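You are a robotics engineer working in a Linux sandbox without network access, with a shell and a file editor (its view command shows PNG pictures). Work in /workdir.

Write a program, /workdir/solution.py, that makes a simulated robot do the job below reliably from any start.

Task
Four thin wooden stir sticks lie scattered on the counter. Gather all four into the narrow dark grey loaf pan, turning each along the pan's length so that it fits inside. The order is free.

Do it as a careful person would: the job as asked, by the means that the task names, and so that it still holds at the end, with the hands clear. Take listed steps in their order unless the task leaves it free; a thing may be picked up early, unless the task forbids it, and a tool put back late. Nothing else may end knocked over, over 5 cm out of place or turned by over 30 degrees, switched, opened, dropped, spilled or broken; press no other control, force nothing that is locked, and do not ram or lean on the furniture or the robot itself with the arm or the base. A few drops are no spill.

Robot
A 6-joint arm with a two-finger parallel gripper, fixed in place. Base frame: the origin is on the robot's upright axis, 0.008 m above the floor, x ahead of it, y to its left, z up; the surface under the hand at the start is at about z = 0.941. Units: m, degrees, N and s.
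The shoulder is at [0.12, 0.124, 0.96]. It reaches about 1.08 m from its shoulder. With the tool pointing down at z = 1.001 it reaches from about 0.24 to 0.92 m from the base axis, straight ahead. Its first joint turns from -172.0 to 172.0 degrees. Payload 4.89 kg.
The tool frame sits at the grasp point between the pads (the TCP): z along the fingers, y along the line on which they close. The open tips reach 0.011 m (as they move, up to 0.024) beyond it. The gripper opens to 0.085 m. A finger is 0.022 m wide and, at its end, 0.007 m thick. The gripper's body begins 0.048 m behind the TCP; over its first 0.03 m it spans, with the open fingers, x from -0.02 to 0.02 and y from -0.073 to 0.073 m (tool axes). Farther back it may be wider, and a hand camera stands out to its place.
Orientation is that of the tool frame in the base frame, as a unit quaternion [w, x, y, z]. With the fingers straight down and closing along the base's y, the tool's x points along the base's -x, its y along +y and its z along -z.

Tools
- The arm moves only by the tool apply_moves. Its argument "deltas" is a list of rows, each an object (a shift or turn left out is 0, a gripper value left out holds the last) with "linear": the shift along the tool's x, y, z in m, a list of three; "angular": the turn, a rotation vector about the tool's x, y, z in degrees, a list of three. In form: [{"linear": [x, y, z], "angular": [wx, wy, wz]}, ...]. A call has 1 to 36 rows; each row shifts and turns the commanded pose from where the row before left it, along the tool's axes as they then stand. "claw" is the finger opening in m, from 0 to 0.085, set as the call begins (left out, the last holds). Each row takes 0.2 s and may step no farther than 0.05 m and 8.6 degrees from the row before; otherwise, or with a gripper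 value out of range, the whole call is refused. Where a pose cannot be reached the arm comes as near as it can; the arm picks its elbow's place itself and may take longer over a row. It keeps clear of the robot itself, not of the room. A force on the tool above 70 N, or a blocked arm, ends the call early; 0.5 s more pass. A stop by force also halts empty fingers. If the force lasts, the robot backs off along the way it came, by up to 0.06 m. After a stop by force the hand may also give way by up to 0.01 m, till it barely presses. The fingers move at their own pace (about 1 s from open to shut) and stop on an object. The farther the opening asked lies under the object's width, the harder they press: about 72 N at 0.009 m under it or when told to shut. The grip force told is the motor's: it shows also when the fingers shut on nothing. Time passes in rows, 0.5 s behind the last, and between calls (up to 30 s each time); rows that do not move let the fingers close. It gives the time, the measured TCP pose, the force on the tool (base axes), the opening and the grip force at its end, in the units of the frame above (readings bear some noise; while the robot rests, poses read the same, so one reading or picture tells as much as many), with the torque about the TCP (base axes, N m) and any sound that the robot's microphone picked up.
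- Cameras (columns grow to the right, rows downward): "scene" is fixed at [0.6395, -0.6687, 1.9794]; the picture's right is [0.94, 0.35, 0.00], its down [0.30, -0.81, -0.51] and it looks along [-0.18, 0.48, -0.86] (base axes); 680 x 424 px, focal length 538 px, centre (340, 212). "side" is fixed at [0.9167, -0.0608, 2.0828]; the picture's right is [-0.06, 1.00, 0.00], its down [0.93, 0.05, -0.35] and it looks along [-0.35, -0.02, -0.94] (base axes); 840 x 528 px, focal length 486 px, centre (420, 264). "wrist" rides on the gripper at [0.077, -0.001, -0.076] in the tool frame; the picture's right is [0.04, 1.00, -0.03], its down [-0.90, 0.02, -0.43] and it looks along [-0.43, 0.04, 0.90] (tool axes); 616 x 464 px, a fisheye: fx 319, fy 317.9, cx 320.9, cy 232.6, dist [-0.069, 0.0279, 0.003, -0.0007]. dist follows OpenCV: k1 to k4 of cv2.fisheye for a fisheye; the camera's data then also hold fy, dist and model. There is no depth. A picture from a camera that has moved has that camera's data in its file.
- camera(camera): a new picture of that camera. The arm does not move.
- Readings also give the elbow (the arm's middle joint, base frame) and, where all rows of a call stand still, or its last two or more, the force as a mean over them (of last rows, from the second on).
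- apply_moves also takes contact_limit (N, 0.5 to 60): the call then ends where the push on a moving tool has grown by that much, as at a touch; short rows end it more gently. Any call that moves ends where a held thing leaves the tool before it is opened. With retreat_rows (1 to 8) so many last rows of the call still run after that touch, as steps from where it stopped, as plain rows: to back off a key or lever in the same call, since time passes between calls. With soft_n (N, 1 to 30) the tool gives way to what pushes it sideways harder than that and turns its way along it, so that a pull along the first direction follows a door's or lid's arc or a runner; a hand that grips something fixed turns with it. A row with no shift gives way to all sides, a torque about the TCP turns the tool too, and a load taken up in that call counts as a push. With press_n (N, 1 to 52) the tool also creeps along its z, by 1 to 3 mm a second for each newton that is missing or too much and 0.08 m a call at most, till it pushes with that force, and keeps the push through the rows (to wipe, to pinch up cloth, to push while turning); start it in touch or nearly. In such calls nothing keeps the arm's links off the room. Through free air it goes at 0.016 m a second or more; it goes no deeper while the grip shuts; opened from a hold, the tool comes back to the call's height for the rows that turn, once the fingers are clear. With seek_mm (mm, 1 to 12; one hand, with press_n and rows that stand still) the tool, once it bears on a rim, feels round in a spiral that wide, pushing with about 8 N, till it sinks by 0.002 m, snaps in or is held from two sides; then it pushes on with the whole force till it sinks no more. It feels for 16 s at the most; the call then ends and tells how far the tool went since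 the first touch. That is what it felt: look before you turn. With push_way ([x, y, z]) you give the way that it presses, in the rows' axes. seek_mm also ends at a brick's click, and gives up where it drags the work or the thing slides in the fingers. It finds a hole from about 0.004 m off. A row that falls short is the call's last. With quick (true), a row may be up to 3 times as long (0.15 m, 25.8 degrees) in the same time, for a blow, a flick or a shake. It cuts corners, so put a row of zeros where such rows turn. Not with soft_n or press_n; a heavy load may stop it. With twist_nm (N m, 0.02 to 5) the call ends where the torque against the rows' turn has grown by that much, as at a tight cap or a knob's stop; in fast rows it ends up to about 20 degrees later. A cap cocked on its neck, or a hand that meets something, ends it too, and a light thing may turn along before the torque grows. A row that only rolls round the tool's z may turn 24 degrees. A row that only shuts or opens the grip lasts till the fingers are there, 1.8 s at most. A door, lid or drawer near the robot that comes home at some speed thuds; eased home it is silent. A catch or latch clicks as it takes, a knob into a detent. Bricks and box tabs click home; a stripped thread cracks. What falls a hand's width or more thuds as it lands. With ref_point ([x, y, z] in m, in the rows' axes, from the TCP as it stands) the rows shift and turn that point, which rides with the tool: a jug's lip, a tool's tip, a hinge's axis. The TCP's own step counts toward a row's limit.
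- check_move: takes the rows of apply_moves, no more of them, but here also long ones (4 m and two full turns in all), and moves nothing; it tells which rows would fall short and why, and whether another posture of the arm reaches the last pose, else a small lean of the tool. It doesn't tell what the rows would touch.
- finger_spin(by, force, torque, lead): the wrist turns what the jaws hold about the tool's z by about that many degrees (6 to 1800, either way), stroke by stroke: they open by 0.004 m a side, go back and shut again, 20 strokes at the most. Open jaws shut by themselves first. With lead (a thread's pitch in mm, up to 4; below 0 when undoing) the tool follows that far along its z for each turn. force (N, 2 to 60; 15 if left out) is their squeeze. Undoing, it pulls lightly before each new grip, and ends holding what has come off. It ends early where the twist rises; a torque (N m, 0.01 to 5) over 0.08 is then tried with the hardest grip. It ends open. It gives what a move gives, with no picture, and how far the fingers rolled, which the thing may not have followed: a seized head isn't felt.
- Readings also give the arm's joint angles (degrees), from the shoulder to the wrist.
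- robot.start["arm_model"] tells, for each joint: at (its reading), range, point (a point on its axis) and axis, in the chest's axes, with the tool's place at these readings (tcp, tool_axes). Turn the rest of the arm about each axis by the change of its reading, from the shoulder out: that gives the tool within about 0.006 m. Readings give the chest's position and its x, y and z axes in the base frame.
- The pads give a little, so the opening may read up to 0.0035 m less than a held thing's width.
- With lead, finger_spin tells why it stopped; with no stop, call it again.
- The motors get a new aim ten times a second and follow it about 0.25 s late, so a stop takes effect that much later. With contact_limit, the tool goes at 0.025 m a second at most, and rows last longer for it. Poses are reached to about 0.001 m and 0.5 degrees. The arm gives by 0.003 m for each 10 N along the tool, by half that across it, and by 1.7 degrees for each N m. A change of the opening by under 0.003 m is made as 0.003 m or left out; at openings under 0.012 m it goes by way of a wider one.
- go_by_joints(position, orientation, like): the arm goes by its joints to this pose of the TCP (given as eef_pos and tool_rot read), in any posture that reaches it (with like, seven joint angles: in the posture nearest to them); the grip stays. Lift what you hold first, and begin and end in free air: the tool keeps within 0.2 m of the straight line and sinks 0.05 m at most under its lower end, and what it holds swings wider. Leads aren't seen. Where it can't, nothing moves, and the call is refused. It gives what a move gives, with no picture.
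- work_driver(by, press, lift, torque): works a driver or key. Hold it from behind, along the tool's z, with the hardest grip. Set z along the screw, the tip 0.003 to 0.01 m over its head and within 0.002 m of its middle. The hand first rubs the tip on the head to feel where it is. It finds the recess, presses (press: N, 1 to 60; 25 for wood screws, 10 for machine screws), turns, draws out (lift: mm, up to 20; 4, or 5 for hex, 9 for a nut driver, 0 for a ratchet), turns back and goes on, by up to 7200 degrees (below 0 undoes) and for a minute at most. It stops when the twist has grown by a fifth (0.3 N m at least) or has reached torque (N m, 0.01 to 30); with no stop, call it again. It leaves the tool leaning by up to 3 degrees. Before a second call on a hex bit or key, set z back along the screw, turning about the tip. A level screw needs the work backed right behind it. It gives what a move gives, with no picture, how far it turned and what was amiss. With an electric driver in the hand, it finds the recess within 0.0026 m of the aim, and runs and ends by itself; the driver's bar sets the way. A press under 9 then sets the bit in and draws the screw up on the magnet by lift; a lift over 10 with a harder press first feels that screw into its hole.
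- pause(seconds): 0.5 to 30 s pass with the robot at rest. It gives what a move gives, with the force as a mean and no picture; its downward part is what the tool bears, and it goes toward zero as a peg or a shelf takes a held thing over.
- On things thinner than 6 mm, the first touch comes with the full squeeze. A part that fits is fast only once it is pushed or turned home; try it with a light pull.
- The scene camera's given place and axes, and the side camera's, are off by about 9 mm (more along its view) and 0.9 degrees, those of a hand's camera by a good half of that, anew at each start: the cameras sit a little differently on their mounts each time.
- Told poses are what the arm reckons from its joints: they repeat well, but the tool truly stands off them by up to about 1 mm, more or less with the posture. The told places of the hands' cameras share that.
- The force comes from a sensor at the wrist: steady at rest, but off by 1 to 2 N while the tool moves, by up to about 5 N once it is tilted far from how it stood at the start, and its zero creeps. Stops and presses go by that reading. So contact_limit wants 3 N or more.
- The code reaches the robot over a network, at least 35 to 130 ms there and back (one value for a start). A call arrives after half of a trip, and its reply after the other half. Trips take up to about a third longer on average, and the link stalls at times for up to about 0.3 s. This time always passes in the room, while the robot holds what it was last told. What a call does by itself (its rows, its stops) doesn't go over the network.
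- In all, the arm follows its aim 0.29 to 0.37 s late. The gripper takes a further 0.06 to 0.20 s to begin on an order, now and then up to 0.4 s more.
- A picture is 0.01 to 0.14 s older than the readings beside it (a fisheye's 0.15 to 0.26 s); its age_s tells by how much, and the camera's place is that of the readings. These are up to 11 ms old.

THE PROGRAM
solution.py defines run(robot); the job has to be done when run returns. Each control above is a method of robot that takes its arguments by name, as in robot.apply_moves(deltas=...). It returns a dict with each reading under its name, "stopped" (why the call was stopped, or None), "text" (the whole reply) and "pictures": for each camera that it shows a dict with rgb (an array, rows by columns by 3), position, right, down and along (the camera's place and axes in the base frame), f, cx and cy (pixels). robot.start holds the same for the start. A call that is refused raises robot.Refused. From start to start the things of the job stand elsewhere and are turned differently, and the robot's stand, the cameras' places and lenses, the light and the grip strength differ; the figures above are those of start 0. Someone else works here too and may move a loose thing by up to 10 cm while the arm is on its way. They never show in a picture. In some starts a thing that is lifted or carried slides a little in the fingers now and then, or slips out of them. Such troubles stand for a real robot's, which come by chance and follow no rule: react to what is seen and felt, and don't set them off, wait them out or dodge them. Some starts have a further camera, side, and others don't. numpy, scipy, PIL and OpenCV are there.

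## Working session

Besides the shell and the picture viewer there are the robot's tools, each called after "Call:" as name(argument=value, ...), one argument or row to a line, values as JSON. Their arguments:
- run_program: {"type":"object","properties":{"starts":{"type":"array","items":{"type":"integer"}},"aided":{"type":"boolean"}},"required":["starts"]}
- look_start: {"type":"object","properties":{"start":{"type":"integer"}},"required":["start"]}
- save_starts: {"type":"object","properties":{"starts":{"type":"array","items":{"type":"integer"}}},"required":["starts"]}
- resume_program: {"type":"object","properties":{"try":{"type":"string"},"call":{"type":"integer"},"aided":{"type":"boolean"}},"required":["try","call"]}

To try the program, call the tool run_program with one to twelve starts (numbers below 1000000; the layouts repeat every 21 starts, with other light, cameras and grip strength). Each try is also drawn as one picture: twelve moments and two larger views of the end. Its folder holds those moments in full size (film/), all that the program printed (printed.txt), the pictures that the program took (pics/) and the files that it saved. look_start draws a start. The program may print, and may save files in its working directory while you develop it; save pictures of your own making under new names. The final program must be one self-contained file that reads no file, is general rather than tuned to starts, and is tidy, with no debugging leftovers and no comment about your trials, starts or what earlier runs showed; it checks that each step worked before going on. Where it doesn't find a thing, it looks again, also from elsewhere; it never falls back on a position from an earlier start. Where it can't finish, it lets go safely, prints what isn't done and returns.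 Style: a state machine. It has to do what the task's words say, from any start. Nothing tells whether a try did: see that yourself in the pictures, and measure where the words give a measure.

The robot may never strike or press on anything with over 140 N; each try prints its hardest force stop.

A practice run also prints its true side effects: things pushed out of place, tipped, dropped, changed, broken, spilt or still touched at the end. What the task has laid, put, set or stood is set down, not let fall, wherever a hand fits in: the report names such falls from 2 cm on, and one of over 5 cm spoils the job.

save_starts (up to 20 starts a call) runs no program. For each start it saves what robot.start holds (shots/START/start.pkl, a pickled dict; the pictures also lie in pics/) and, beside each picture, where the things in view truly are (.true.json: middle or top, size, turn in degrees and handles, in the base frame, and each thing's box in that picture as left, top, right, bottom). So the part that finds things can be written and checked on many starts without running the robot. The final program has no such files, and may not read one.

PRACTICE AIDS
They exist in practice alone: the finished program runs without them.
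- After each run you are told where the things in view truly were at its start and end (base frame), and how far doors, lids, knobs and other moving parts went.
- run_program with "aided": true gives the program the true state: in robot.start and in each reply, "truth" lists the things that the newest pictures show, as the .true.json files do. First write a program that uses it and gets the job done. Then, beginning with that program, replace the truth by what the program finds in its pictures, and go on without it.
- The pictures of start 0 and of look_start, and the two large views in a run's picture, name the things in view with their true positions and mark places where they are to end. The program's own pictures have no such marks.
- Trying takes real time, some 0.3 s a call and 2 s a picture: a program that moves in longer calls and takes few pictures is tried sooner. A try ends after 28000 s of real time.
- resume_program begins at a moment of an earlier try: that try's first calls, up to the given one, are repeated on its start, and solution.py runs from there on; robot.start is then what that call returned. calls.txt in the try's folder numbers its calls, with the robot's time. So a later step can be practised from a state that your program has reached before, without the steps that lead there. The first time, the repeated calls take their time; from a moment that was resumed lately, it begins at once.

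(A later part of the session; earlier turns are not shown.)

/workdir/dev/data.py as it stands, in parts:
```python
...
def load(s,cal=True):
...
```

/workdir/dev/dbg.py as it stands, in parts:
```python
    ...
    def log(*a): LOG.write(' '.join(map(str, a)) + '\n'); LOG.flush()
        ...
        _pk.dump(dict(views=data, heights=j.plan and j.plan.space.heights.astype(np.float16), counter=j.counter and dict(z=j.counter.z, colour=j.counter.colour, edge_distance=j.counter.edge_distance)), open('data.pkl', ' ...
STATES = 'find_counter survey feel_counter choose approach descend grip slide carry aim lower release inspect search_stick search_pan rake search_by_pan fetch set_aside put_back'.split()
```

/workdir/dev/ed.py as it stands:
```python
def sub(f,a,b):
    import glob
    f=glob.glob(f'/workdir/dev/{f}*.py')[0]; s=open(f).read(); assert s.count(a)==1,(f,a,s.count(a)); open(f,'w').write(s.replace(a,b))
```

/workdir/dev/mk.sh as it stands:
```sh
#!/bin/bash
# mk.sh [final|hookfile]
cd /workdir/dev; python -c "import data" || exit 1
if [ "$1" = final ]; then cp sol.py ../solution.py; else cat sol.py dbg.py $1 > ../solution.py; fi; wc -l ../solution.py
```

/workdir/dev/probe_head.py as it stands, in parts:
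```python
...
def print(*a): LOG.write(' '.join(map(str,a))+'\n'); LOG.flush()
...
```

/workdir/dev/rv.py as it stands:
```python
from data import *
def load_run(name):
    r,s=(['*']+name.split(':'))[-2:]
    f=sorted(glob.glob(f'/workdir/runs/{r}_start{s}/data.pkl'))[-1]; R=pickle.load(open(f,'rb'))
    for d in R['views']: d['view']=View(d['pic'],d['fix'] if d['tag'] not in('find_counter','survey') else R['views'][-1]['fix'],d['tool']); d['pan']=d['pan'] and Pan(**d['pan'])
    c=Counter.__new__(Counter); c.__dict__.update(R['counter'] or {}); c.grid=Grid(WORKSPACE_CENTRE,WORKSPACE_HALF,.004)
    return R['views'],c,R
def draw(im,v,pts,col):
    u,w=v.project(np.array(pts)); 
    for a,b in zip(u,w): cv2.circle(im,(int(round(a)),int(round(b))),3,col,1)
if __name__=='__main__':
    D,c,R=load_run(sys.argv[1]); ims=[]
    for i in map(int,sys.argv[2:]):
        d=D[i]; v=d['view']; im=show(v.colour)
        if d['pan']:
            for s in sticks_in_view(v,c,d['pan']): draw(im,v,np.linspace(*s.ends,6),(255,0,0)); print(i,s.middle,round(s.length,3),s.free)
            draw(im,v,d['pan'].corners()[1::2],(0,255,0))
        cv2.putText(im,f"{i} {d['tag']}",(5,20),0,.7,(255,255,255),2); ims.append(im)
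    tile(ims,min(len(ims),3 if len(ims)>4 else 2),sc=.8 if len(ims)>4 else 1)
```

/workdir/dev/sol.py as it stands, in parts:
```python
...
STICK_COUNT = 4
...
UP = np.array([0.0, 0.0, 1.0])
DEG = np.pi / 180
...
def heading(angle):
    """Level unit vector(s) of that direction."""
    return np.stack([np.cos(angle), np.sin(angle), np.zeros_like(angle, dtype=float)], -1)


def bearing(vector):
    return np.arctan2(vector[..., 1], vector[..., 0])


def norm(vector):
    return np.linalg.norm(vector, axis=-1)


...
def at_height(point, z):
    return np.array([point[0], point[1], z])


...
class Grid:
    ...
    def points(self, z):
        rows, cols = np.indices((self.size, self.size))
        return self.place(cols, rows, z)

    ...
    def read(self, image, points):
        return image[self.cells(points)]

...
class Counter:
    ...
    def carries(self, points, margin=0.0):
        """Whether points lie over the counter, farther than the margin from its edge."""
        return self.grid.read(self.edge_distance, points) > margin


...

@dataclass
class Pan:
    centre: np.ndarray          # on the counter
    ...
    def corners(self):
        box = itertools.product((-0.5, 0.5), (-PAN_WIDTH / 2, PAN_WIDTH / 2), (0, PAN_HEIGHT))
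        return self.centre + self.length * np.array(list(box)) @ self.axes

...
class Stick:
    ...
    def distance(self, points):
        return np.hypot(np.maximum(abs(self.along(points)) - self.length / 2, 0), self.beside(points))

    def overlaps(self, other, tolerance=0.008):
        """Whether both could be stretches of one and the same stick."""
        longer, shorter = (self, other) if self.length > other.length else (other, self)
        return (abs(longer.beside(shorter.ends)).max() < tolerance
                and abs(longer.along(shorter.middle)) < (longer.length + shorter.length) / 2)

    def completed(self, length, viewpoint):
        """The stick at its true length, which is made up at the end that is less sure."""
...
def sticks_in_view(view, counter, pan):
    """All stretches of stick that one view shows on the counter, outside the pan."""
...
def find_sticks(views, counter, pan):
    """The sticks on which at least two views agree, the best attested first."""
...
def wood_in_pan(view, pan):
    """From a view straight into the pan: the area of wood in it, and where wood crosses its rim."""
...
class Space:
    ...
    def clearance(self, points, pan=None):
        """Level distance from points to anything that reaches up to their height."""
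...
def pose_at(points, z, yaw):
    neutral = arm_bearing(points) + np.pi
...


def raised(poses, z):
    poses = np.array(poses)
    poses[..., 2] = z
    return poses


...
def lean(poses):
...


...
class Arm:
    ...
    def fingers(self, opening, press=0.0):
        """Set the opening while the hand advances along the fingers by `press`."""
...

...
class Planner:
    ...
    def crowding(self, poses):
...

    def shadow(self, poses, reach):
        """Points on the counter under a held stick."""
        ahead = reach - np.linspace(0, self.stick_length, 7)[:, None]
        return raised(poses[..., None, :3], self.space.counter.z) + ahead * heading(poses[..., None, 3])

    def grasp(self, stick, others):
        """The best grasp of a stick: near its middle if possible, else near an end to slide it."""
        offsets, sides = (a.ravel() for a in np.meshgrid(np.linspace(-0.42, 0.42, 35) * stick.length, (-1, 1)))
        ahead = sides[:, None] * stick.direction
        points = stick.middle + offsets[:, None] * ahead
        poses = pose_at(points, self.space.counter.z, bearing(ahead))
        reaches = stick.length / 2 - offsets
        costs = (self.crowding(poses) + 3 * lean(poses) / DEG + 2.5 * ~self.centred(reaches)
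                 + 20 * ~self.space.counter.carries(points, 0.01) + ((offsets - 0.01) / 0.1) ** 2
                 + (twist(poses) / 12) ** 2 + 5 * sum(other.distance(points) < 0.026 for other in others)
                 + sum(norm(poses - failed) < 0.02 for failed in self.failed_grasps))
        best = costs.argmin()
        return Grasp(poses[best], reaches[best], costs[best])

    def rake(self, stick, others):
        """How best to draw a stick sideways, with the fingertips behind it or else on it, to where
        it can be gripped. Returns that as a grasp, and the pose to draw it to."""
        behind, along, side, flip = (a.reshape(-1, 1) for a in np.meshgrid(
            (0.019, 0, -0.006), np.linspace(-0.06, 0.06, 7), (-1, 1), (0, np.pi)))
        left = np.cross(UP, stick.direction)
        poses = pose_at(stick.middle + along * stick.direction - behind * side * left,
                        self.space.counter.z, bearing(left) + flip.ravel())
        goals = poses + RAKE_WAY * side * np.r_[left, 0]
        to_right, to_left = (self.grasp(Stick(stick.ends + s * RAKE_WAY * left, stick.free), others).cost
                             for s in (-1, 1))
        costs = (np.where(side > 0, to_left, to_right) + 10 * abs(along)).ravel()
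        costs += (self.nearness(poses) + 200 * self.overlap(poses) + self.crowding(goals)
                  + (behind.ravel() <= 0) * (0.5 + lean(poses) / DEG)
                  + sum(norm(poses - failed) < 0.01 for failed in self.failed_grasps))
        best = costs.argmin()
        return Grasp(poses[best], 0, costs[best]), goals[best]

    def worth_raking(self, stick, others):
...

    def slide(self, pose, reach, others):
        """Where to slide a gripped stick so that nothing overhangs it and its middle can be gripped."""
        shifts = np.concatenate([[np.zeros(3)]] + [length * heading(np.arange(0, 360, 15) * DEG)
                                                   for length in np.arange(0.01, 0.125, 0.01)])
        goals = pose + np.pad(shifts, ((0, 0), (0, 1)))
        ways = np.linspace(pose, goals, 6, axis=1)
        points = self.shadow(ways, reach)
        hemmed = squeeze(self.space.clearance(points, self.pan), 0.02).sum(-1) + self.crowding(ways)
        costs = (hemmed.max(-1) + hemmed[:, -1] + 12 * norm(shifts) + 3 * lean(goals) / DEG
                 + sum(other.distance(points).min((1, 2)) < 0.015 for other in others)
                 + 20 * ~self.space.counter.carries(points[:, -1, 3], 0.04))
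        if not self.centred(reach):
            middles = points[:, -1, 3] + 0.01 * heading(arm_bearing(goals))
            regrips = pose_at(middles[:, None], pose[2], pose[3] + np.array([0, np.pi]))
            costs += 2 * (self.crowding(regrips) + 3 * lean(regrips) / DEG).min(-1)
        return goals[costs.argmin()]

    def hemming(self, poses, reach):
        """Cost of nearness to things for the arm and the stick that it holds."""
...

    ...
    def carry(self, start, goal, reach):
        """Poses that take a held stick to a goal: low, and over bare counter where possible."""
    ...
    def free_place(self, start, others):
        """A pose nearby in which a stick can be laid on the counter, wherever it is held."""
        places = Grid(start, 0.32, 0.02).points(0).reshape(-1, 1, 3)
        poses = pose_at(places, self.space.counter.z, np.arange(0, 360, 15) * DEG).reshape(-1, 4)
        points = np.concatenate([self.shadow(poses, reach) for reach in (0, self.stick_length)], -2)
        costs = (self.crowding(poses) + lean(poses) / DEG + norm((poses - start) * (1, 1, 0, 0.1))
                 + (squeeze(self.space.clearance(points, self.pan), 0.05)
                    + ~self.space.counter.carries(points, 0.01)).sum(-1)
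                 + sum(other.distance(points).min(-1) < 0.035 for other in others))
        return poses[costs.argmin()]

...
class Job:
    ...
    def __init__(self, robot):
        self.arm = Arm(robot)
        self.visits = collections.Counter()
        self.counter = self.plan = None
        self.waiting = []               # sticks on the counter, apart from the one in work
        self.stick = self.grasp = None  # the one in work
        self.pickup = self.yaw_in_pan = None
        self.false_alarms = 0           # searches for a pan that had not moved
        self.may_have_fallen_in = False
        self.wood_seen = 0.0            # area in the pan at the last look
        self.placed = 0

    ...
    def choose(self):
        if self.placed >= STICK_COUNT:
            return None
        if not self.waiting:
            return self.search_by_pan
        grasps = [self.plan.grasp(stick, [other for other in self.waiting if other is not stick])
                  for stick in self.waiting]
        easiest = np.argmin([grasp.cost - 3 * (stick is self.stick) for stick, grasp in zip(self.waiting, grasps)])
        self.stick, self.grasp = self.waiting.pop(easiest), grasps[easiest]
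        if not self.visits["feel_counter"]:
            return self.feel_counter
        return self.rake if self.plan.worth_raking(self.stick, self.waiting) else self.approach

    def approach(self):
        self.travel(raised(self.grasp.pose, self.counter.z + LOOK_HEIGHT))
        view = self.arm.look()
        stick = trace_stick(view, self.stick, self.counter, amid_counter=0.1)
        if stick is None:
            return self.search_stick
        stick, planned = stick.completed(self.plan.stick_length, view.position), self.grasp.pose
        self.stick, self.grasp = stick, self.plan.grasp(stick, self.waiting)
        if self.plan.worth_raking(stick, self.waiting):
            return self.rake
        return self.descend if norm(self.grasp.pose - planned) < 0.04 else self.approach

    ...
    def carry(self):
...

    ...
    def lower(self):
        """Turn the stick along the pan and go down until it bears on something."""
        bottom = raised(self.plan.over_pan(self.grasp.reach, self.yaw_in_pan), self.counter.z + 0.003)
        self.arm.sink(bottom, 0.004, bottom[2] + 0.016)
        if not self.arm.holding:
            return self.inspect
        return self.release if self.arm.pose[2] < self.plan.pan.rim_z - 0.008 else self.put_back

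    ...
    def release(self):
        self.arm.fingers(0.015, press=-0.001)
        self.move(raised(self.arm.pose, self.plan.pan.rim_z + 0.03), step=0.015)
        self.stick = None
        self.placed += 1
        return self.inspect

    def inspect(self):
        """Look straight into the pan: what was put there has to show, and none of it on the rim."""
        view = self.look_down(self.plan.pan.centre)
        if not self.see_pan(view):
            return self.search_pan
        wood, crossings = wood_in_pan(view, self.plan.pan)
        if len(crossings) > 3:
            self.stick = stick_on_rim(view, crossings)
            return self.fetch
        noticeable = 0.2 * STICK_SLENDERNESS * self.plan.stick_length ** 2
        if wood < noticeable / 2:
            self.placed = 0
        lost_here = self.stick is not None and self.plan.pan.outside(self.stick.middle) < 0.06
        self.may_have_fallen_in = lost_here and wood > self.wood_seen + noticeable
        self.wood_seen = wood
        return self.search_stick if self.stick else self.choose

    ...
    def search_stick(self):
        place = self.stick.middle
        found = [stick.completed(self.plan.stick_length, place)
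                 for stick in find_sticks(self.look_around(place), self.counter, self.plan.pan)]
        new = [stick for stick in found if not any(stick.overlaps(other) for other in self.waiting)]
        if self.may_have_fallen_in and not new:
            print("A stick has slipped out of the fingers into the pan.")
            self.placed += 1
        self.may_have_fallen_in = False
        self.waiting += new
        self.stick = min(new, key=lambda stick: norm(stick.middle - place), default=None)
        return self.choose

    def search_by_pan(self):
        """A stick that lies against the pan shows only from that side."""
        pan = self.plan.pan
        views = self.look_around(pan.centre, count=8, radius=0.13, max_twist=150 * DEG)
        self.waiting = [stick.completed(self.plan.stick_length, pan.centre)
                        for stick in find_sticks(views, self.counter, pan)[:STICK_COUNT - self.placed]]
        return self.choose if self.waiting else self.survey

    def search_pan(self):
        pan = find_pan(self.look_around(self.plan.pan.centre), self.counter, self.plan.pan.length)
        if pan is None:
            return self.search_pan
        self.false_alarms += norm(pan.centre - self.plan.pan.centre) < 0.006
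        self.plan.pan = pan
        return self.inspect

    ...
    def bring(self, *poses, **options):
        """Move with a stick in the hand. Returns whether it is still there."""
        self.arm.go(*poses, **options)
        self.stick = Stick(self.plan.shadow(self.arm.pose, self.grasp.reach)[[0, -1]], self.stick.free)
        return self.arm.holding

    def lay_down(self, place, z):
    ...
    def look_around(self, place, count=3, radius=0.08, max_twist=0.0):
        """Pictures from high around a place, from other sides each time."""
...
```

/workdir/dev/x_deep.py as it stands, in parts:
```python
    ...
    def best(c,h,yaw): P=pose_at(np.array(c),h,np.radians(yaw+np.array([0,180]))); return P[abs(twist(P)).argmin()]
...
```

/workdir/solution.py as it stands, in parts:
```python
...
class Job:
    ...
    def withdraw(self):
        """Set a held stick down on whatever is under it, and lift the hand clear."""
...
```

View /workdir/dev/m.png

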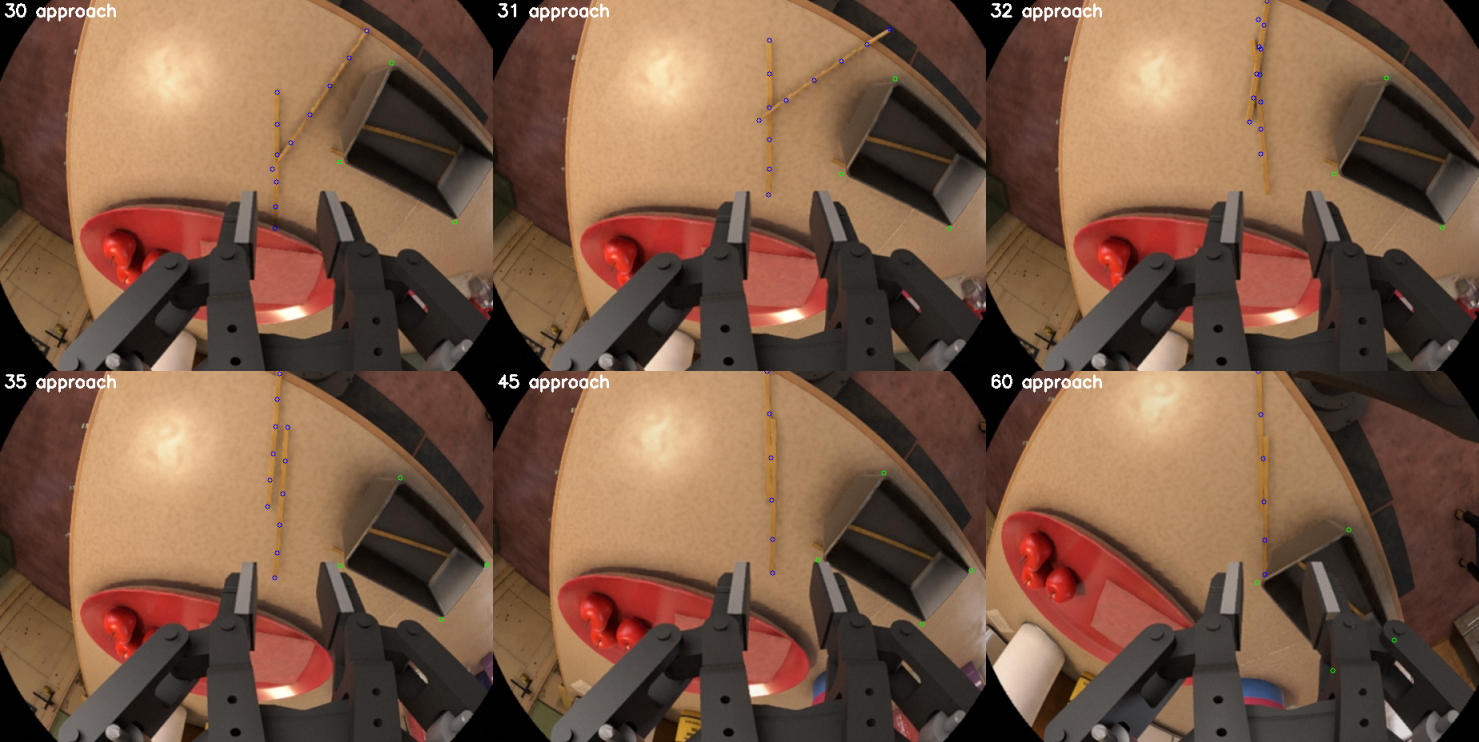

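```bash
cd /workdir/dev && cat > e4.py <<'E'
from ed import sub
sub('p7','''                 + sum(norm(poses - failed) < 0.02 for failed in self.failed_grasps))
''','''                 + 2 * self.failures(poses, 0.03))
''')
sub('p7','''                  + (behind.ravel() <= 0) * (0.5 + lean(poses) / DEG)
                  + sum(norm(poses - failed) < 0.01 for failed in self.failed_grasps))
''','''                  + (behind.ravel() <= 0) * (0.5 + lean(poses) / DEG) + self.failures(poses, 0.01))
''')
sub('p7','''    def shadow(self''','''    def failures(self, poses, radius):
        """How often the fingers have already come down there without taking a stick."""
        return sum(norm((poses - failed)[..., :2]) < radius for failed in self.failed_grasps)

    def shadow(self''')
sub('p7','''costs += 2 * (self.crowding(regrips) + 3 * lean(regrips) / DEG).min(-1)''','''costs += 2 * (self.crowding(regrips) + 3 * lean(regrips) / DEG + self.failures(regrips, 0.04)).min(-1)''')
sub('p8','''        self.stick, self.grasp = stick, self.plan.grasp(stick, self.waiting)
        if self.plan.worth_raking(stick, self.waiting):
''','''        beside = [other for other in sticks_in_view(view, self.counter, self.plan.pan) if not other.overlaps(stick)]
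        self.stick, self.grasp = stick, self.plan.grasp(stick, self.waiting + beside)
        if self.plan.worth_raking(stick, self.waiting):
''')
sub('p7','5 * sum(other.distance(points) < 0.026 for other in others)','5 * (distance_to(others, points) < 0.026)')
sub('p7','''+ sum(other.distance(points).min((1, 2)) < 0.015 for other in others)''','''+ (distance_to(others, points).min(-1) < 0.015) @ (0, 0.2, 0.2, 0.2, 0.2, 0.6)''')
sub('p7','''sum(other.distance(points).min(-1) < 0.035 for other in others)''','''(distance_to(others, points).min(-1) < 0.035)''')
sub('p7','''@dataclass
class Grasp:''','''def distance_to(sticks, points):
    return np.min([np.ones(points.shape[:-1])] + [stick.distance(points) for stick in sticks], 0)


@dataclass
class Grasp:''')
E
python e4.py; ./mk.sh; cat > t_nb.py <<'E'
from rv import *
from multiprocessing import Pool
def one(f):
    r,s=f.split('/')[-2].split('_start'); name=r+':'+s
    D,c,R=load_run(name); o=[]
    for i,d in enumerate(D):
        if d['tag']=='approach':
            v=d['view']; t=time.process_time(); S=sticks_in_view(v,c,d['pan']); t=time.process_time()-t
            p=at_height(v.tool[0],c.z); n=[x for x in S if x.distance(p)<.04]
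            if len(n)!=1: o.append((i,len(n)))
    return f"{name} {o} {t:.2f}"
if __name__=='__main__':
    print(*Pool(4).map(one,sorted(glob.glob('/workdir/runs/%s_*/data.pkl'%sys.argv[1]))),sep='; ')
E
python t_nb.py '01[4-8]'
```

```text
1406 ../solution.py
014:42 [] 0.08; 014:47 [] 0.05; 014:55 [(43, 0)] 0.05; 014:56 [(28, 2)] 0.04; 014:59 [] 0.05; 015:43 [] 0.05; 015:45 [] 0.05; 015:46 [] 0.04; 015:48 [] 0.04; 015:49 [] 0.04; 015:50 [] 0.05; 015:51 [] 0.04; 015:55 [] 0.05; 016:44 [] 0.05; 016:52 [] 0.05; 016:53 [] 0.05; 016:55 [] 0.05; 016:57 [] 0.05; 016:58 [] 0.05; 016:60 [] 0.04; 016:61 [] 0.05; 016:62 [] 0.04; 017:53 [] 0.05; 017:62 [] 0.04; 018:53 [] 0.05; 018:62 [] 0.05
```

```bash
cd /workdir/dev && cat > h_cross.py <<'E'
# test of the recoveries: lay the stick across or beside another one
DONE=set()
CASES={0:(0.0,0.0,35), 2:(0.05,0.008,0)}
def HOOK(job,state,log):
    if state=='carry' and job.placed not in DONE and job.placed in CASES and job.waiting:
        DONE.add(job.placed); x,y,a=CASES[job.placed]; best=None
        for o,sx,sy,fl in itertools.product(job.waiting,(-1,1),(-1,1),(0,180)):
            yaw=bearing(o.direction)+(sy*a+fl)*DEG; mid=o.middle+sx*x*o.direction+sy*y*np.cross(UP,o.direction)
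            p=pose_at(mid+(job.plan.stick_length/2-job.grasp.reach)*heading(yaw),job.counter.z+.005,yaw)
            sh=job.plan.shadow(p,job.grasp.reach)
            c=job.plan.hemming(p,job.grasp.reach)+(~job.counter.carries(sh,.03)).sum()+.1*norm(p-job.arm.pose)
            if best is None or c<best[0]: best=(c,p)
        p=best[1]
        job.bring(*job.plan.carry(job.arm.pose,raised(p,p[2]+.08),job.grasp.reach),p,step=.025); job.arm.fingers(.012); log('HOOK',best)
        print('[case %d]'%job.placed,end=' ')
        return job.inspect
E
./mk.sh h_cross.py
```

```text
1422 ../solution.py
```

Call:
run_program(
  starts=[62,44],
)

```text
start 62: the program ran to its end; ended at 355 s after 163 calls; force stops 0; side effects: none; picture: runs/021_start62/film.png
truly, at the start (base frame, m): stir stick middle [0.841, 0.23, 0.898], turned 1.0 degrees; loaf pan middle [0.562, 0.014, 0.931], turned 153.0 degrees; stir stick middle [0.493, -0.252, 0.898], turned 49.0 degrees; stir stick middle [0.391, -0.441, 0.898], turned 21.0 degrees; stir stick middle [0.812, 0.071, 0.898], turned 32.0 degrees; tomato middle [0.614, -0.496, 0.925], turned -39.0 degrees; tomato middle [0.559, -0.55, 0.923], turned -37.0 degrees; serving platter middle [0.652, -0.431, 0.913], turned -25.0 degrees; napkin middle [0.69, -0.345, 0.902], its own corners [[0.582, -0.408, 0.901], [0.726, -0.462, 0.901], [0.793, -0.283, 0.907], [0.651, -0.23, 0.906]], 100% lying open; tomato middle [0.617, -0.562, 0.925], turned -39.0 degrees
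truly, at the end (base frame, m): stir stick middle [0.578, 0.009, 0.908], turned -2.0 degrees; loaf pan middle [0.578, 0.009, 0.931], turned 156.0 degrees; stir stick middle [0.577, 0.009, 0.905], turned -46.0 degrees; stir stick middle [0.577, 0.009, 0.902], turned 177.0 degrees; stir stick middle [0.576, 0.009, 0.912], turned -44.0 degrees; napkin middle [0.69, -0.345, 0.902], its own corners [[0.582, -0.408, 0.901], [0.726, -0.463, 0.901], [0.793, -0.283, 0.907], [0.651, -0.23, 0.906]], 100% lying open; tin lid middle [0.904, -0.115, 0.949], turned -49.0 degrees; cookie tin middle [0.904, -0.115, 0.925], turned -49.0 degrees
[case 0] [case 2] All four sticks lie in the pan.
INIT PICK lost PICK OK OK PICK lost PICK OK OK choose

start 44: the program ran to its end; ended at 485 s after 233 calls; force stops 0; side effects: none; picture: runs/021_start44/film.png
truly, at the start (base frame, m): stir stick middle [0.806, 0.094, 0.857], turned 8.0 degrees; loaf pan middle [0.432, -0.139, 0.888], turned -48.0 degrees; stir stick middle [0.419, -0.289, 0.857], turned 61.0 degrees; stir stick middle [0.277, -0.449, 0.857], turned 17.0 degrees; stir stick middle [0.734, -0.022, 0.857], turned 17.0 degrees; tomato middle [0.479, -0.542, 0.882], turned -49.0 degrees; napkin middle [0.574, -0.413, 0.86], its own corners [[0.462, -0.455, 0.859], [0.588, -0.53, 0.859], [0.681, -0.373, 0.865], [0.557, -0.299, 0.863]], 100% lying open; serving platter middle [0.524, -0.487, 0.871], turned -35.0 degrees; tomato middle [0.417, -0.584, 0.88], turned -47.0 degrees; tomato middle [0.47, -0.605, 0.882], turned -49.0 degrees
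truly, at the end (base frame, m): stir stick middle [0.43, -0.137, 0.869], turned 118.0 degrees; loaf pan middle [0.428, -0.136, 0.888], turned -47.0 degrees; stir stick middle [0.427, -0.136, 0.866], turned 150.0 degrees; stir stick middle [0.432, -0.14, 0.86], turned -34.0 degrees; stir stick middle [0.429, -0.138, 0.863], turned -62.0 degrees; napkin middle [0.575, -0.414, 0.86], its own corners [[0.462, -0.455, 0.859], [0.588, -0.53, 0.859], [0.682, -0.373, 0.865], [0.557, -0.3, 0.863]], 100% lying open; tin lid middle [0.751, -0.216, 0.911], turned -94.0 degrees; serving platter middle [0.524, -0.488, 0.871], turned -35.0 degrees; cookie tin middle [0.751, -0.216, 0.886], turned -94.0 degrees; tomato middle [0.479, -0.542, 0.882], turned -49.0 degrees
truly, parts that move: right white cupboard door turns from 0 (shut) to 92 (open) degrees: 0 at the start, 0 to 0 on the way, 0 at the end; fourth oak door turns from 0 (shut) to 105 (open) degrees: 0 at the start, 0 to 0 on the way, 0 at the end; third oak door turns from 0 (shut) to 105 (open) degrees: 0 at the start, 0 to 0 on the way, 0 at the end
[case 0] [case 2] All four sticks lie in the pan.
INIT PICK lost PICK choose approach approach descend grip slide PICK PICK PICK PICK OK OK PICK lost OK fetch set_aside inspect search_stick OK choose
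```

```bash
cd /workdir/dev && cat > pp.sh <<'E'
grep -E -A12 '^(AIM|INSPECT|LOWER|FEEL)' ../runs/$1/log.txt | awk '/^[A-Z]/{s=$1} s=="LOWER"&&/^   t/{print s,$0} (s=="AIM"||s=="INSPECT"||s=="FEEL_COUNTER")&&/->/{print s,$0}' | sed -E 's/ +/ /g; s/-> cpu.*pan/pan/; s/wait.*reach/reach/; s/wait.*//; s/j7.*//; s/\{.*\}//' 
E
sh pp.sh 021_start62; sh pp.sh 016_start57
```

```text
FEEL_COUNTER pan [0.5611 0.013 0.8974] 63.3 0.2136 L 0.202 reach 0.0910 cost 0.00 wood 0
INSPECT pan [0.5605 0.0133 0.8974] 62.8 0.2136 L 0.202 reach 0.0910 cost 0.00 wood 0
AIM pan [0.5614 0.0133 0.8974] 63.3 0.2136 L 0.202 reach 0.0655 cost 0.03 wood 0
LOWER t167.7 n34  [ 0.5586 -0.0222 0.9048 4.6148] F [0.3, -0.8, 0.7] w 0.0061 37.8 
INSPECT pan [0.568 0.009 0.8974] 64.3 0.2136 L 0.202 
AIM pan [0.5704 0.0103 0.8974] 65.0 0.2136 L 0.202 reach 0.0905 cost 0.00 wood 944
LOWER t209.2 n34  [0.5786 0.0171 0.9044 0.7384] F [0.3, -0.5, 1.0] w 0.0061 39.1 
INSPECT pan [0.5717 0.0074 0.8974] 63.6 0.2136 L 0.202 
INSPECT pan [0.572 0.0078 0.8974] 63.8 0.2136 L 0.202 reach 0.0910 cost 0.02 wood 2023
AIM pan [0.5731 0.0094 0.8974] 64.4 0.2136 L 0.202 reach 0.1110 cost 0.05 wood 2023
LOWER t308.6 n28  [ 0.5731 -0.0011 0.9074 1.4973] F [-0.2, -1.3, 0.3] w 0.0061 39.0 
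INSPECT pan [0.5733 0.0089 0.8974] 63.3 0.2136 L 0.202 
AIM pan [0.5737 0.0098 0.8974] 64.2 0.2136 L 0.202 reach 0.0665 cost 0.12 wood 2184
LOWER t346.8 n34  [0.5964 0.036 0.9103 0.8253] F [0.0, -1.3, -0.1] w 0.0061 38.7 
INSPECT pan [0.5781 0.0073 0.8974] 65.2 0.2136 L 0.202 
FEEL_COUNTER pan [ 0.4494 -0.1787 0.8364] 33.8 0.202 L 0.1855 reach 0.0838 cost 0.00 wood 0
AIM pan [ 0.4491 -0.1781 0.8364] 34.5 0.202 L 0.1855 reach 0.0840 cost 0.00 wood 0
LOWER t95.7 n33  [ 0.4434 -0.1847 0.8401 3.991 ] F [-0.9, -0.9, 0.3] w 0.0055 61.4 
INSPECT pan [ 0.4505 -0.1792 0.8364] 32.7 0.202 L 0.1855 
AIM pan [ 0.4553 -0.1785 0.8364] 32.5 0.202 L 0.1855 reach 0.0840 cost 0.00 wood 726
LOWER t134.9 n33  [ 0.4639 -0.1769 0.8427 0.3132] F [-0.4, -0.5, 0.2] w 0.0055 60.5 
INSPECT pan [ 0.4546 -0.1813 0.8364] 32.9 0.202 L 0.1855 
AIM pan [ 0.4584 -0.1789 0.8364] 32.7 0.202 L 0.1855 reach 0.0850 cost 0.01 wood 1296
LOWER t173.3 n28  [ 0.4633 -0.1739 0.8457 0.8405] F [-1.3, -0.4, 0.9] w 0.0055 60.4 
INSPECT pan [ 0.456 -0.1806 0.8364] 32.6 0.202 L 0.1855 
AIM pan [ 0.4548 -0.1805 0.8364] 32.1 0.202 L 0.1855 reach 0.0835 cost 0.02 wood 1789
LOWER t243.1 n32  [ 0.4454 -0.1828 0.9125 3.4528] F [-0.9, -0.5, 0.3] w 0.0032 0.1 
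INSPECT pan [ 0.4554 -0.1792 0.8364] 32.6 0.202 L 0.1855 reach 0.0835 cost 0.02 wood 2153
```

```bash
cd /workdir/dev && python - <<'E'
import pickle,glob,numpy as np
o=set()
for f in glob.glob('/workdir/shots/*/start.pkl'):
    s=pickle.load(open(f,'rb')); o.add((tuple(np.round(s['chest position'],2)+0),))
print(o); print(s.keys()); print(s['arm_model'])
E
cat > e5.py <<'E'
from ed import sub
sub('p8','''        self.stick = None
        self.placed += 1
        return self.inspect
''','''        self.just_released = True
        return self.inspect
''')
sub('p8','''        wood, crossings = wood_in_pan(view, self.plan.pan)
''','''        if self.just_released:
            self.stick, self.just_released = None, False
            self.placed += 1
        wood, crossings = wood_in_pan(view, self.plan.pan)
''')
sub('p8','''        self.may_have_fallen_in = False
        self.wood_seen''','''        self.just_released = self.may_have_fallen_in = False
        self.wood_seen''')
sub('p8','''        self.false_alarms += norm(pan.centre - self.plan.pan.centre) < 0.006
''','''        moved = norm(pan.centre - self.plan.pan.centre)
        if moved < 0.006:
            self.false_alarms += 1
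        elif moved > 0.02:
            self.just_released = False      # the stick may have been laid beside it
''')
sub('p8','''            print("A stick has slipped out of the fingers into the pan.")
''','''            print("The missing stick shows in the pan.")
''')
sub('p8','''        if self.placed >= STICK_COUNT:
            return None
        if not self.waiting:
            return self.search_by_pan
''','''        if self.placed >= STICK_COUNT or not self.waiting:
            return self.count_up
''')
sub('p8','''    def search_by_pan(self):
        """A stick that lies against the pan shows only from that side."""
        pan = self.plan.pan
        views = self.look_around(pan.centre, count=8, radius=0.13, max_twist=150 * DEG)
        self.waiting = [stick.completed(self.plan.stick_length, pan.centre)
                        for stick in find_sticks(views, self.counter, pan)[:STICK_COUNT - self.placed]]
        return self.choose if self.waiting else self.survey
''','''    def count_up(self):
        """Look all round the pan, for a stick that lies against it shows only from that side."""
        pan, length = self.plan.pan, self.plan.stick_length
        views = self.look_around(pan.centre, count=7, radius=0.13, max_twist=150 * DEG)
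        sticks = find_sticks(views, self.counter, pan)[:STICK_COUNT]
        left_out = sum(stick.whole and abs(stick.length - length) < 0.012 for stick in sticks)
        self.placed = min(self.placed, STICK_COUNT - left_out)
        if self.placed == STICK_COUNT:
            return None
        self.waiting = [stick.completed(length, pan.centre) for stick in sticks[:STICK_COUNT - self.placed]]
        return self.choose if self.waiting else self.survey
''')
sub('p8','''        if not self.arm.holding:
            return self.inspect
        return self.release''','''        if not self.still_held():
            return self.inspect
        return self.release''')
sub('p8','''        self.stick = Stick(self.plan.shadow(self.arm.pose, self.grasp.reach)[[0, -1]], self.stick.free)
        return self.arm.holding
''','''        return self.still_held()

    def still_held(self):
        """Note where the stick has got to. Returns whether the fingers still have it."""
        pose = self.arm.pose
        self.stick = Stick(self.plan.shadow(pose, self.grasp.reach)[[0, -1]], self.stick.free)
        if not self.arm.holding:
            print(f"A stick has slipped from the fingers, {pose[2] - self.counter.z:.2f} m over the counter.")
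        return self.arm.holding
''')
E
python e5.py; sed -i 's/search_by_pan/count_up/' dbg.py
cat > h_pan.py <<'E'
# test of the recoveries: the pan is not where the program believes
DONE=set()
CASES={(0,'carry'):(0.05,0.06), (1,'lower'):(0.0,0.1), (2,'lower'):(0.06,0.0), (3,'lower'):(0.0,0.04)}
def HOOK(job,state,log):
    k=(job.placed,state)
    if k in CASES and k not in DONE:
        DONE.add(k); p=job.plan.pan
        opts=[Pan(p.centre+np.array([sx*CASES[k][0],sy*CASES[k][1],0])@p.axes,p.angle,p.length) for sx in(-1,1) for sy in (-1,1)]
        job.plan.pan=max(opts,key=lambda q:min(job.plan.space.clearance(q.corners()).min(),job.counter.grid.read(job.counter.edge_distance,q.corners()).min()))
        print('[case %s]'%(k,),end=' ')
E
./mk.sh h_pan.py
```

```text
{((np.float64(0.0), np.float64(0.0), np.float64(0.96)),)}
dict_keys(['stopped', 'text', 'time', 'eef_pos', 'tool_rot', 'ft_force', 'moment', 'gripper_width', 'grasp_force', 'joint angles', 'elbow', 'chest position', 'chest axes', 'pictures', 'arm_model'])
{'at': [-19.39, -19.68, 0.0, 80.52, 60.91, 90.01, -19.36], 'range': [[-170.0, 170.0], [-95.0, 112.0], [0.0, 0.0], [2.0, 164.0], [-66.0, 273.0], [-170.0, 170.0], [-175.0, 175.0]], 'point': [[0.06, 0.0, 0.0], [0.1058, 0.1302, 0.0], [0.1058, 0.1302, 0.0], [-0.0727, 0.0541, 0.4002], [0.2502, -0.0595, 0.5912], [0.2923, 0.0603, 0.5912], [0.3868, 0.027, 0.4913]], 'axis': [[0.0, 0.0, 1.0], [0.332, 0.9433, 0.0], [0.0, 0.0, 0.0], [0.332, 0.9433, 0.0], [-0.332, -0.9433, 0.0], [-0.9433, 0.332, -0.0014], [0.0012, -0.0007, -1.0]], 'slides': [False, False, False, False, False, False, False], 'tcp': [0.387, 0.0269, 0.3493], 'tool_axes': [[-1.0, 0.0005, -0.0012], [0.0005, 1.0, -0.0007], [0.0012, -0.0007, -1.0]]}
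1431 ../solution.py
```

Call:
run_program(
  starts=[53,55],
)

```text
start 53: the program ran to its end; ended at 484 s after 241 calls; force stops 0; side effects: none; picture: runs/022_start53/film.png
truly, at the start (base frame, m): stir stick middle [0.78, 0.223, 0.933], turned -10.0 degrees; loaf pan middle [0.532, 0.004, 0.967], turned 108.0 degrees; stir stick middle [0.406, -0.289, 0.933], turned 70.0 degrees; stir stick middle [0.278, -0.488, 0.933], turned 33.0 degrees; stir stick middle [0.727, 0.052, 0.933], turned 49.0 degrees; tin lid middle [0.791, -0.113, 0.988], turned -28.0 degrees
truly, at the end (base frame, m): stir stick middle [0.537, -0.001, 0.943], turned -68.0 degrees; loaf pan middle [0.535, 0.001, 0.967], turned 108.0 degrees; stir stick middle [0.535, 0.001, 0.94], turned 101.0 degrees; stir stick middle [0.537, -0.002, 0.937], turned 112.0 degrees; stir stick middle [0.545, -0.027, 0.937], turned 103.0 degrees; tin lid middle [0.791, -0.113, 0.988], turned -28.0 degrees; butter dish cover middle [0.871, 0.076, 0.981], turned -21.0 degrees; jar lid middle [1.034, 0.079, 1.166], turned -39.0 degrees; cookie tin middle [0.791, -0.113, 0.962], turned -28.0 degrees; butter middle [0.871, 0.076, 0.952], turned -21.0 degrees; butter dish middle [0.871, 0.076, 0.938], turned -21.0 degrees
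[case (0, 'carry')] [case (1, 'lower')] [case (2, 'lower')] [case (3, 'lower')] The missing stick shows in the pan.
All four sticks lie in the pan.
INIT PICK carry aim put_back search_pan inspect search_stick OK OK search_pan inspect search_stick OK OK search_pan inspect fetch set_aside inspect search_stick OK OK search_pan inspect search_stick choose count_up

start 55: the program ran to its end; ended at 550 s after 258 calls; force stops 0; side effects: none; picture: runs/022_start55/film.png
truly, at the start (base frame, m): stir stick middle [0.874, 0.369, 0.944], turned 18.0 degrees; loaf pan middle [0.738, -0.051, 0.978], turned 85.0 degrees; stir stick middle [0.844, -0.232, 0.944], turned 107.0 degrees; stir stick middle [0.82, -0.465, 0.944], turned 67.0 degrees; stir stick middle [0.893, 0.222, 0.944], turned 84.0 degrees
truly, at the end (base frame, m): stir stick middle [0.739, -0.048, 0.957], turned 79.0 degrees; loaf pan middle [0.738, -0.048, 0.978], turned 84.0 degrees; stir stick middle [0.733, -0.047, 0.954], turned 89.0 degrees; stir stick middle [0.74, -0.046, 0.948], turned 90.0 degrees; stir stick middle [0.732, -0.045, 0.951], turned 79.0 degrees
[case (0, 'carry')] [case (1, 'lower')] [case (2, 'lower')] [case (3, 'lower')] All four sticks lie in the pan.
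INIT PICK carry aim put_back search_pan search_pan inspect search_stick OK OK search_pan inspect search_stick OK PICK carry aim lower put_back search_pan inspect search_stick OK choose rake inspect search_stick PICK carry aim lower put_back search_pan inspect search_stick OK choose count_up
```

```bash
cd /workdir/dev && cat > e6.py <<'E'
from ed import sub
sub('p1','''RAKE_WAY = 0.045
''','''RAKE_WAY = 0.045                # a stick that can't be gripped where it lies is drawn this far
''')
sub('p1','''MAX_VISITS = collections.defaultdict(lambda: 60, survey=5, search_pan=10, search_stick=20, fetch=12)
''','''# How often a state may be entered before the program gives up.
MAX_VISITS = collections.defaultdict(lambda: 60, survey=5, search_pan=10, search_stick=20, fetch=12)
''')
sub('p1','import collections\n','import collections\nimport contextlib\n')
sub('p8','''        job.withdraw()''','''        with contextlib.suppress(robot.Refused):
            job.withdraw()''')
sub('p6','''        return not self.has_lost and self.reading["grasp_force"] > 2 and 0.002 < self.reading["gripper_width"] < 0.009
''','''        force, width = self.reading["grasp_force"], self.reading["gripper_width"]
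        return not self.has_lost and force > 2 and 0.002 < width < 0.009
''')
sub('p8','''class Job:
    """Each state is a method that returns the next state, or None when the job is done."""
''','''class Job:
    """Each state is a method that returns the next state, or None when the job is done.

    At first:       find_counter, survey, feel_counter
    For each stick: choose, (rake), approach, descend, grip, slide, carry, aim, lower, release, inspect
    At last:        count_up
    After a mishap: put_back, fetch, set_aside, search_stick, search_pan
    """
''')
E
python e6.py; ./mk.sh final; awk 'length>115{print FILENAME":"FNR": "length}' ../solution.py; python -m pyflakes ../solution.py 2>&1 | head; python - <<'E'
import re,ast
s=open('/workdir/solution.py').read(); t=ast.parse(s)
names=set()
for n in ast.walk(t):
    if isinstance(n,(ast.FunctionDef,ast.ClassDef)): names.add(n.name)
    if isinstance(n,ast.Name) and isinstance(n.ctx,ast.Store): names.add(n.id)
    if isinstance(n,ast.Attribute) and isinstance(n.ctx,ast.Store): names.add(n.attr)
print([n for n in names if len(re.findall(r'\b%s\b'%n,s))<2])
E
sed -n '/^# -* planning/,$p' ../solution.py | head -150
```

```text
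1392 ../solution.py
../solution.py:649: 117
../solution.py:1112: 116
../solution.py:1219: 117
python3.13: No module named pyflakes
[]
# ---------------------------------------------------------------- planning

def squeeze(gaps, margin):
    """Cost of gaps: 0 from the margin on, 1 at a touch and 4 at most."""
    return np.clip(1 - gaps / margin, 0, 2) ** 2


def distance_to(sticks, points):
    return np.min([np.ones(points.shape[:-1])] + [stick.distance(points) for stick in sticks], 0)


@dataclass
class Grasp:
    pose: np.ndarray
    reach: float                # of the stick, ahead of the fingers
    cost: float


@dataclass
class Planner:
    """Chooses grasps and ways by what they cost in nearness to things, reach and risk."""
    space: Space
    pan: Pan
    stick_length: float
    failed_grasps: list

    @property
    def slant(self):
        """Angle to the pan's length at which a stick goes down to its floor."""
        share = min(0.97 * PAN_FLOOR * self.pan.length / self.stick_length, 1)
        return np.clip(np.arccos(share), 5 * DEG, 22 * DEG)

    def centred(self, reach):
        """Whether a hand that holds a stick like this fits into the pan with it."""
        return abs(reach - self.stick_length / 2) < np.clip(PAN_PLAY / self.slant, 0.037, 0.047)

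    def nearness(self, poses, pan=None):
        """Cost of the arm's nearness to things, and to the pan if that is given."""
        middles, radii = body(poses)
        return squeeze(self.space.clearance(middles, pan) - radii, 0.025).sum(-1)

    def overlap(self, poses):
        """How far the pan is in the way of the hand."""
        middles = hand(poses)
        return ((HAND[:, 3] - self.pan.outside(middles)) * (middles[..., 2] < self.pan.rim_z)).max(-1, initial=0)

    def crowding(self, poses):
        near_base = squeeze(norm(poses[..., :2] - SHOULDER[:2]) - 0.25, 0.03)
        return (self.nearness(poses, self.pan) + 30 * np.minimum(self.overlap(poses) / 0.005, 1)
                + near_base + 100 * (abs(twist(poses)) > MAX_TWIST))

    def failures(self, poses, radius):
        """How often the fingers have already come down there without taking a stick."""
        return sum(norm((poses - failed)[..., :2]) < radius for failed in self.failed_grasps)

    def shadow(self, poses, reach):
        """Points on the counter under a held stick."""
        ahead = reach - np.linspace(0, self.stick_length, 7)[:, None]
        return raised(poses[..., None, :3], self.space.counter.z) + ahead * heading(poses[..., None, 3])

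    def grasp(self, stick, others):
        """The best grasp of a stick: near its middle if possible, else near an end to slide it."""
        offsets, sides = (a.ravel() for a in np.meshgrid(np.linspace(-0.42, 0.42, 35) * stick.length, (-1, 1)))
        ahead = sides[:, None] * stick.direction
        points = stick.middle + offsets[:, None] * ahead
        poses = pose_at(points, self.space.counter.z, bearing(ahead))
        reaches = stick.length / 2 - offsets
        costs = (self.crowding(poses) + 3 * lean(poses) / DEG + 2.5 * ~self.centred(reaches)
                 + 20 * ~self.space.counter.carries(points, 0.01) + ((offsets - 0.01) / 0.1) ** 2
                 + (twist(poses) / 12) ** 2 + 5 * (distance_to(others, points) < 0.026)
                 + 2 * self.failures(poses, 0.03))
        best = costs.argmin()
        return Grasp(poses[best], reaches[best], costs[best])

    def rake(self, stick, others):
        """How best to draw a stick sideways, with the fingertips behind it or else on it, to where
        it can be gripped. Returns that as a grasp, and the pose to draw it to."""
        behind, along, side, flip = (a.reshape(-1, 1) for a in np.meshgrid(
            (0.019, 0, -0.006), np.linspace(-0.06, 0.06, 7), (-1, 1), (0, np.pi)))
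        left = np.cross(UP, stick.direction)
        poses = pose_at(stick.middle + along * stick.direction - behind * side * left,
                        self.space.counter.z, bearing(left) + flip.ravel())
        goals = poses + RAKE_WAY * side * np.r_[left, 0]
        to_right, to_left = (self.grasp(Stick(stick.ends + s * RAKE_WAY * left, stick.free), others).cost
                             for s in (-1, 1))
        costs = (np.where(side > 0, to_left, to_right) + 10 * abs(along)).ravel()
        costs += (self.nearness(poses) + 200 * self.overlap(poses) + self.crowding(goals)
                  + (behind.ravel() <= 0) * (0.5 + lean(poses) / DEG) + self.failures(poses, 0.01))
        best = costs.argmin()
        return Grasp(poses[best], 0, costs[best]), goals[best]

    def worth_raking(self, stick, others):
        return self.grasp(stick, others).cost > 3 + self.rake(stick, others)[0].cost

    def slide(self, pose, reach, others):
        """Where to slide a gripped stick so that nothing overhangs it and its middle can be gripped."""
        shifts = np.concatenate([[np.zeros(3)]] + [length * heading(np.arange(0, 360, 15) * DEG)
                                                   for length in np.arange(0.01, 0.125, 0.01)])
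        goals = pose + np.pad(shifts, ((0, 0), (0, 1)))
        ways = np.linspace(pose, goals, 6, axis=1)
        points = self.shadow(ways, reach)
        hemmed = squeeze(self.space.clearance(points, self.pan), 0.02).sum(-1) + self.crowding(ways)
        costs = (hemmed.max(-1) + hemmed[:, -1] + 12 * norm(shifts) + 3 * lean(goals) / DEG
                 + (distance_to(others, points).min(-1) < 0.015) @ (0, 0.2, 0.2, 0.2, 0.2, 0.6)
                 + 20 * ~self.space.counter.carries(points[:, -1, 3], 0.04))
        if not self.centred(reach):
            middles = points[:, -1, 3] + 0.01 * heading(arm_bearing(goals))
            regrips = pose_at(middles[:, None], pose[2], pose[3] + np.array([0, np.pi]))
            costs += 2 * (self.crowding(regrips) + 3 * lean(regrips) / DEG + self.failures(regrips, 0.04)).min(-1)
        return goals[costs.argmin()]

    def hemming(self, poses, reach):
        """Cost of nearness to things for the arm and the stick that it holds."""
        points = raised(self.shadow(poses, reach), poses[..., None, 2] - 0.01)
        return self.crowding(poses) + squeeze(self.space.clearance(points, self.pan), 0.025).sum(-1)

    def over_pan(self, reach, yaw):
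        """The pose that holds a stick's middle over the pan's."""
        point = self.pan.centre + (self.stick_length / 2 - reach) * heading(yaw)
        return pose_at(point, self.pan.rim_z + OVER_RIM, yaw)

    def entry(self, start, reach, number):
        """The pose in which a stick arrives over the pan, and the yaw at which it then goes down.
        It arrives crosswise where there is room, so that the rim catches it if it slips. Inside,
        the sticks slant to the left and to the right in turn."""
        slant = min(self.slant, PAN_PLAY / (abs(reach - self.stick_length / 2) + 1e-6)) * (-1) ** number
        ends = self.over_pan(reach, self.pan.angle + slant + np.array([0, np.pi]))
        turns = np.array([-55, -35, 0, 35, 55]) * DEG
        arrivals = ends[:, None] + np.outer(turns - slant, (0, 0, 0, 1))
        costs = (3 * self.hemming(np.linspace(arrivals, ends[:, None], 9), reach).max(0)
                 + self.inside(ends)[:, None] + np.cos(turns) ** 2
                 + 0.05 * abs(arrivals[..., 3] - start[3]))
        end, turn = np.unravel_index(costs.argmin(), costs.shape)
        return arrivals[end, turn], ends[end, 3]

    def carry(self, start, goal, reach):
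        """Poses that take a held stick to a goal: low, and over bare counter where possible."""
        middle = (start + goal) / 2
        stops = np.vstack([Grid(middle, 0.22, 0.04).points(0).reshape(-1, 3), start[:3]])
        turnings = list(itertools.combinations_with_replacement((start[3], middle[3], goal[3]), 2))
        routes = np.array([[start, [*stop, before], [*stop, after], goal]
                           for stop in stops for before, after in turnings])
        ways = np.linspace(routes[:, :-1], routes[:, 1:], 14, axis=2)
        legs = np.diff(routes, axis=1)
        lengths = np.hypot(norm(legs[..., :2]), 0.2 * legs[..., 3])
        points = self.shadow(ways, reach)
        middles = points[..., 3, :]
        exposed = ((self.space.clearance(points) < 0.02).mean(-1) + 4 * ~self.space.counter.carries(middles, 0.03)
                   + (self.pan.outside(middles) < 0.06) * 2 * np.cos(ways[..., 3] - self.pan.angle) ** 2)
        options = []
```

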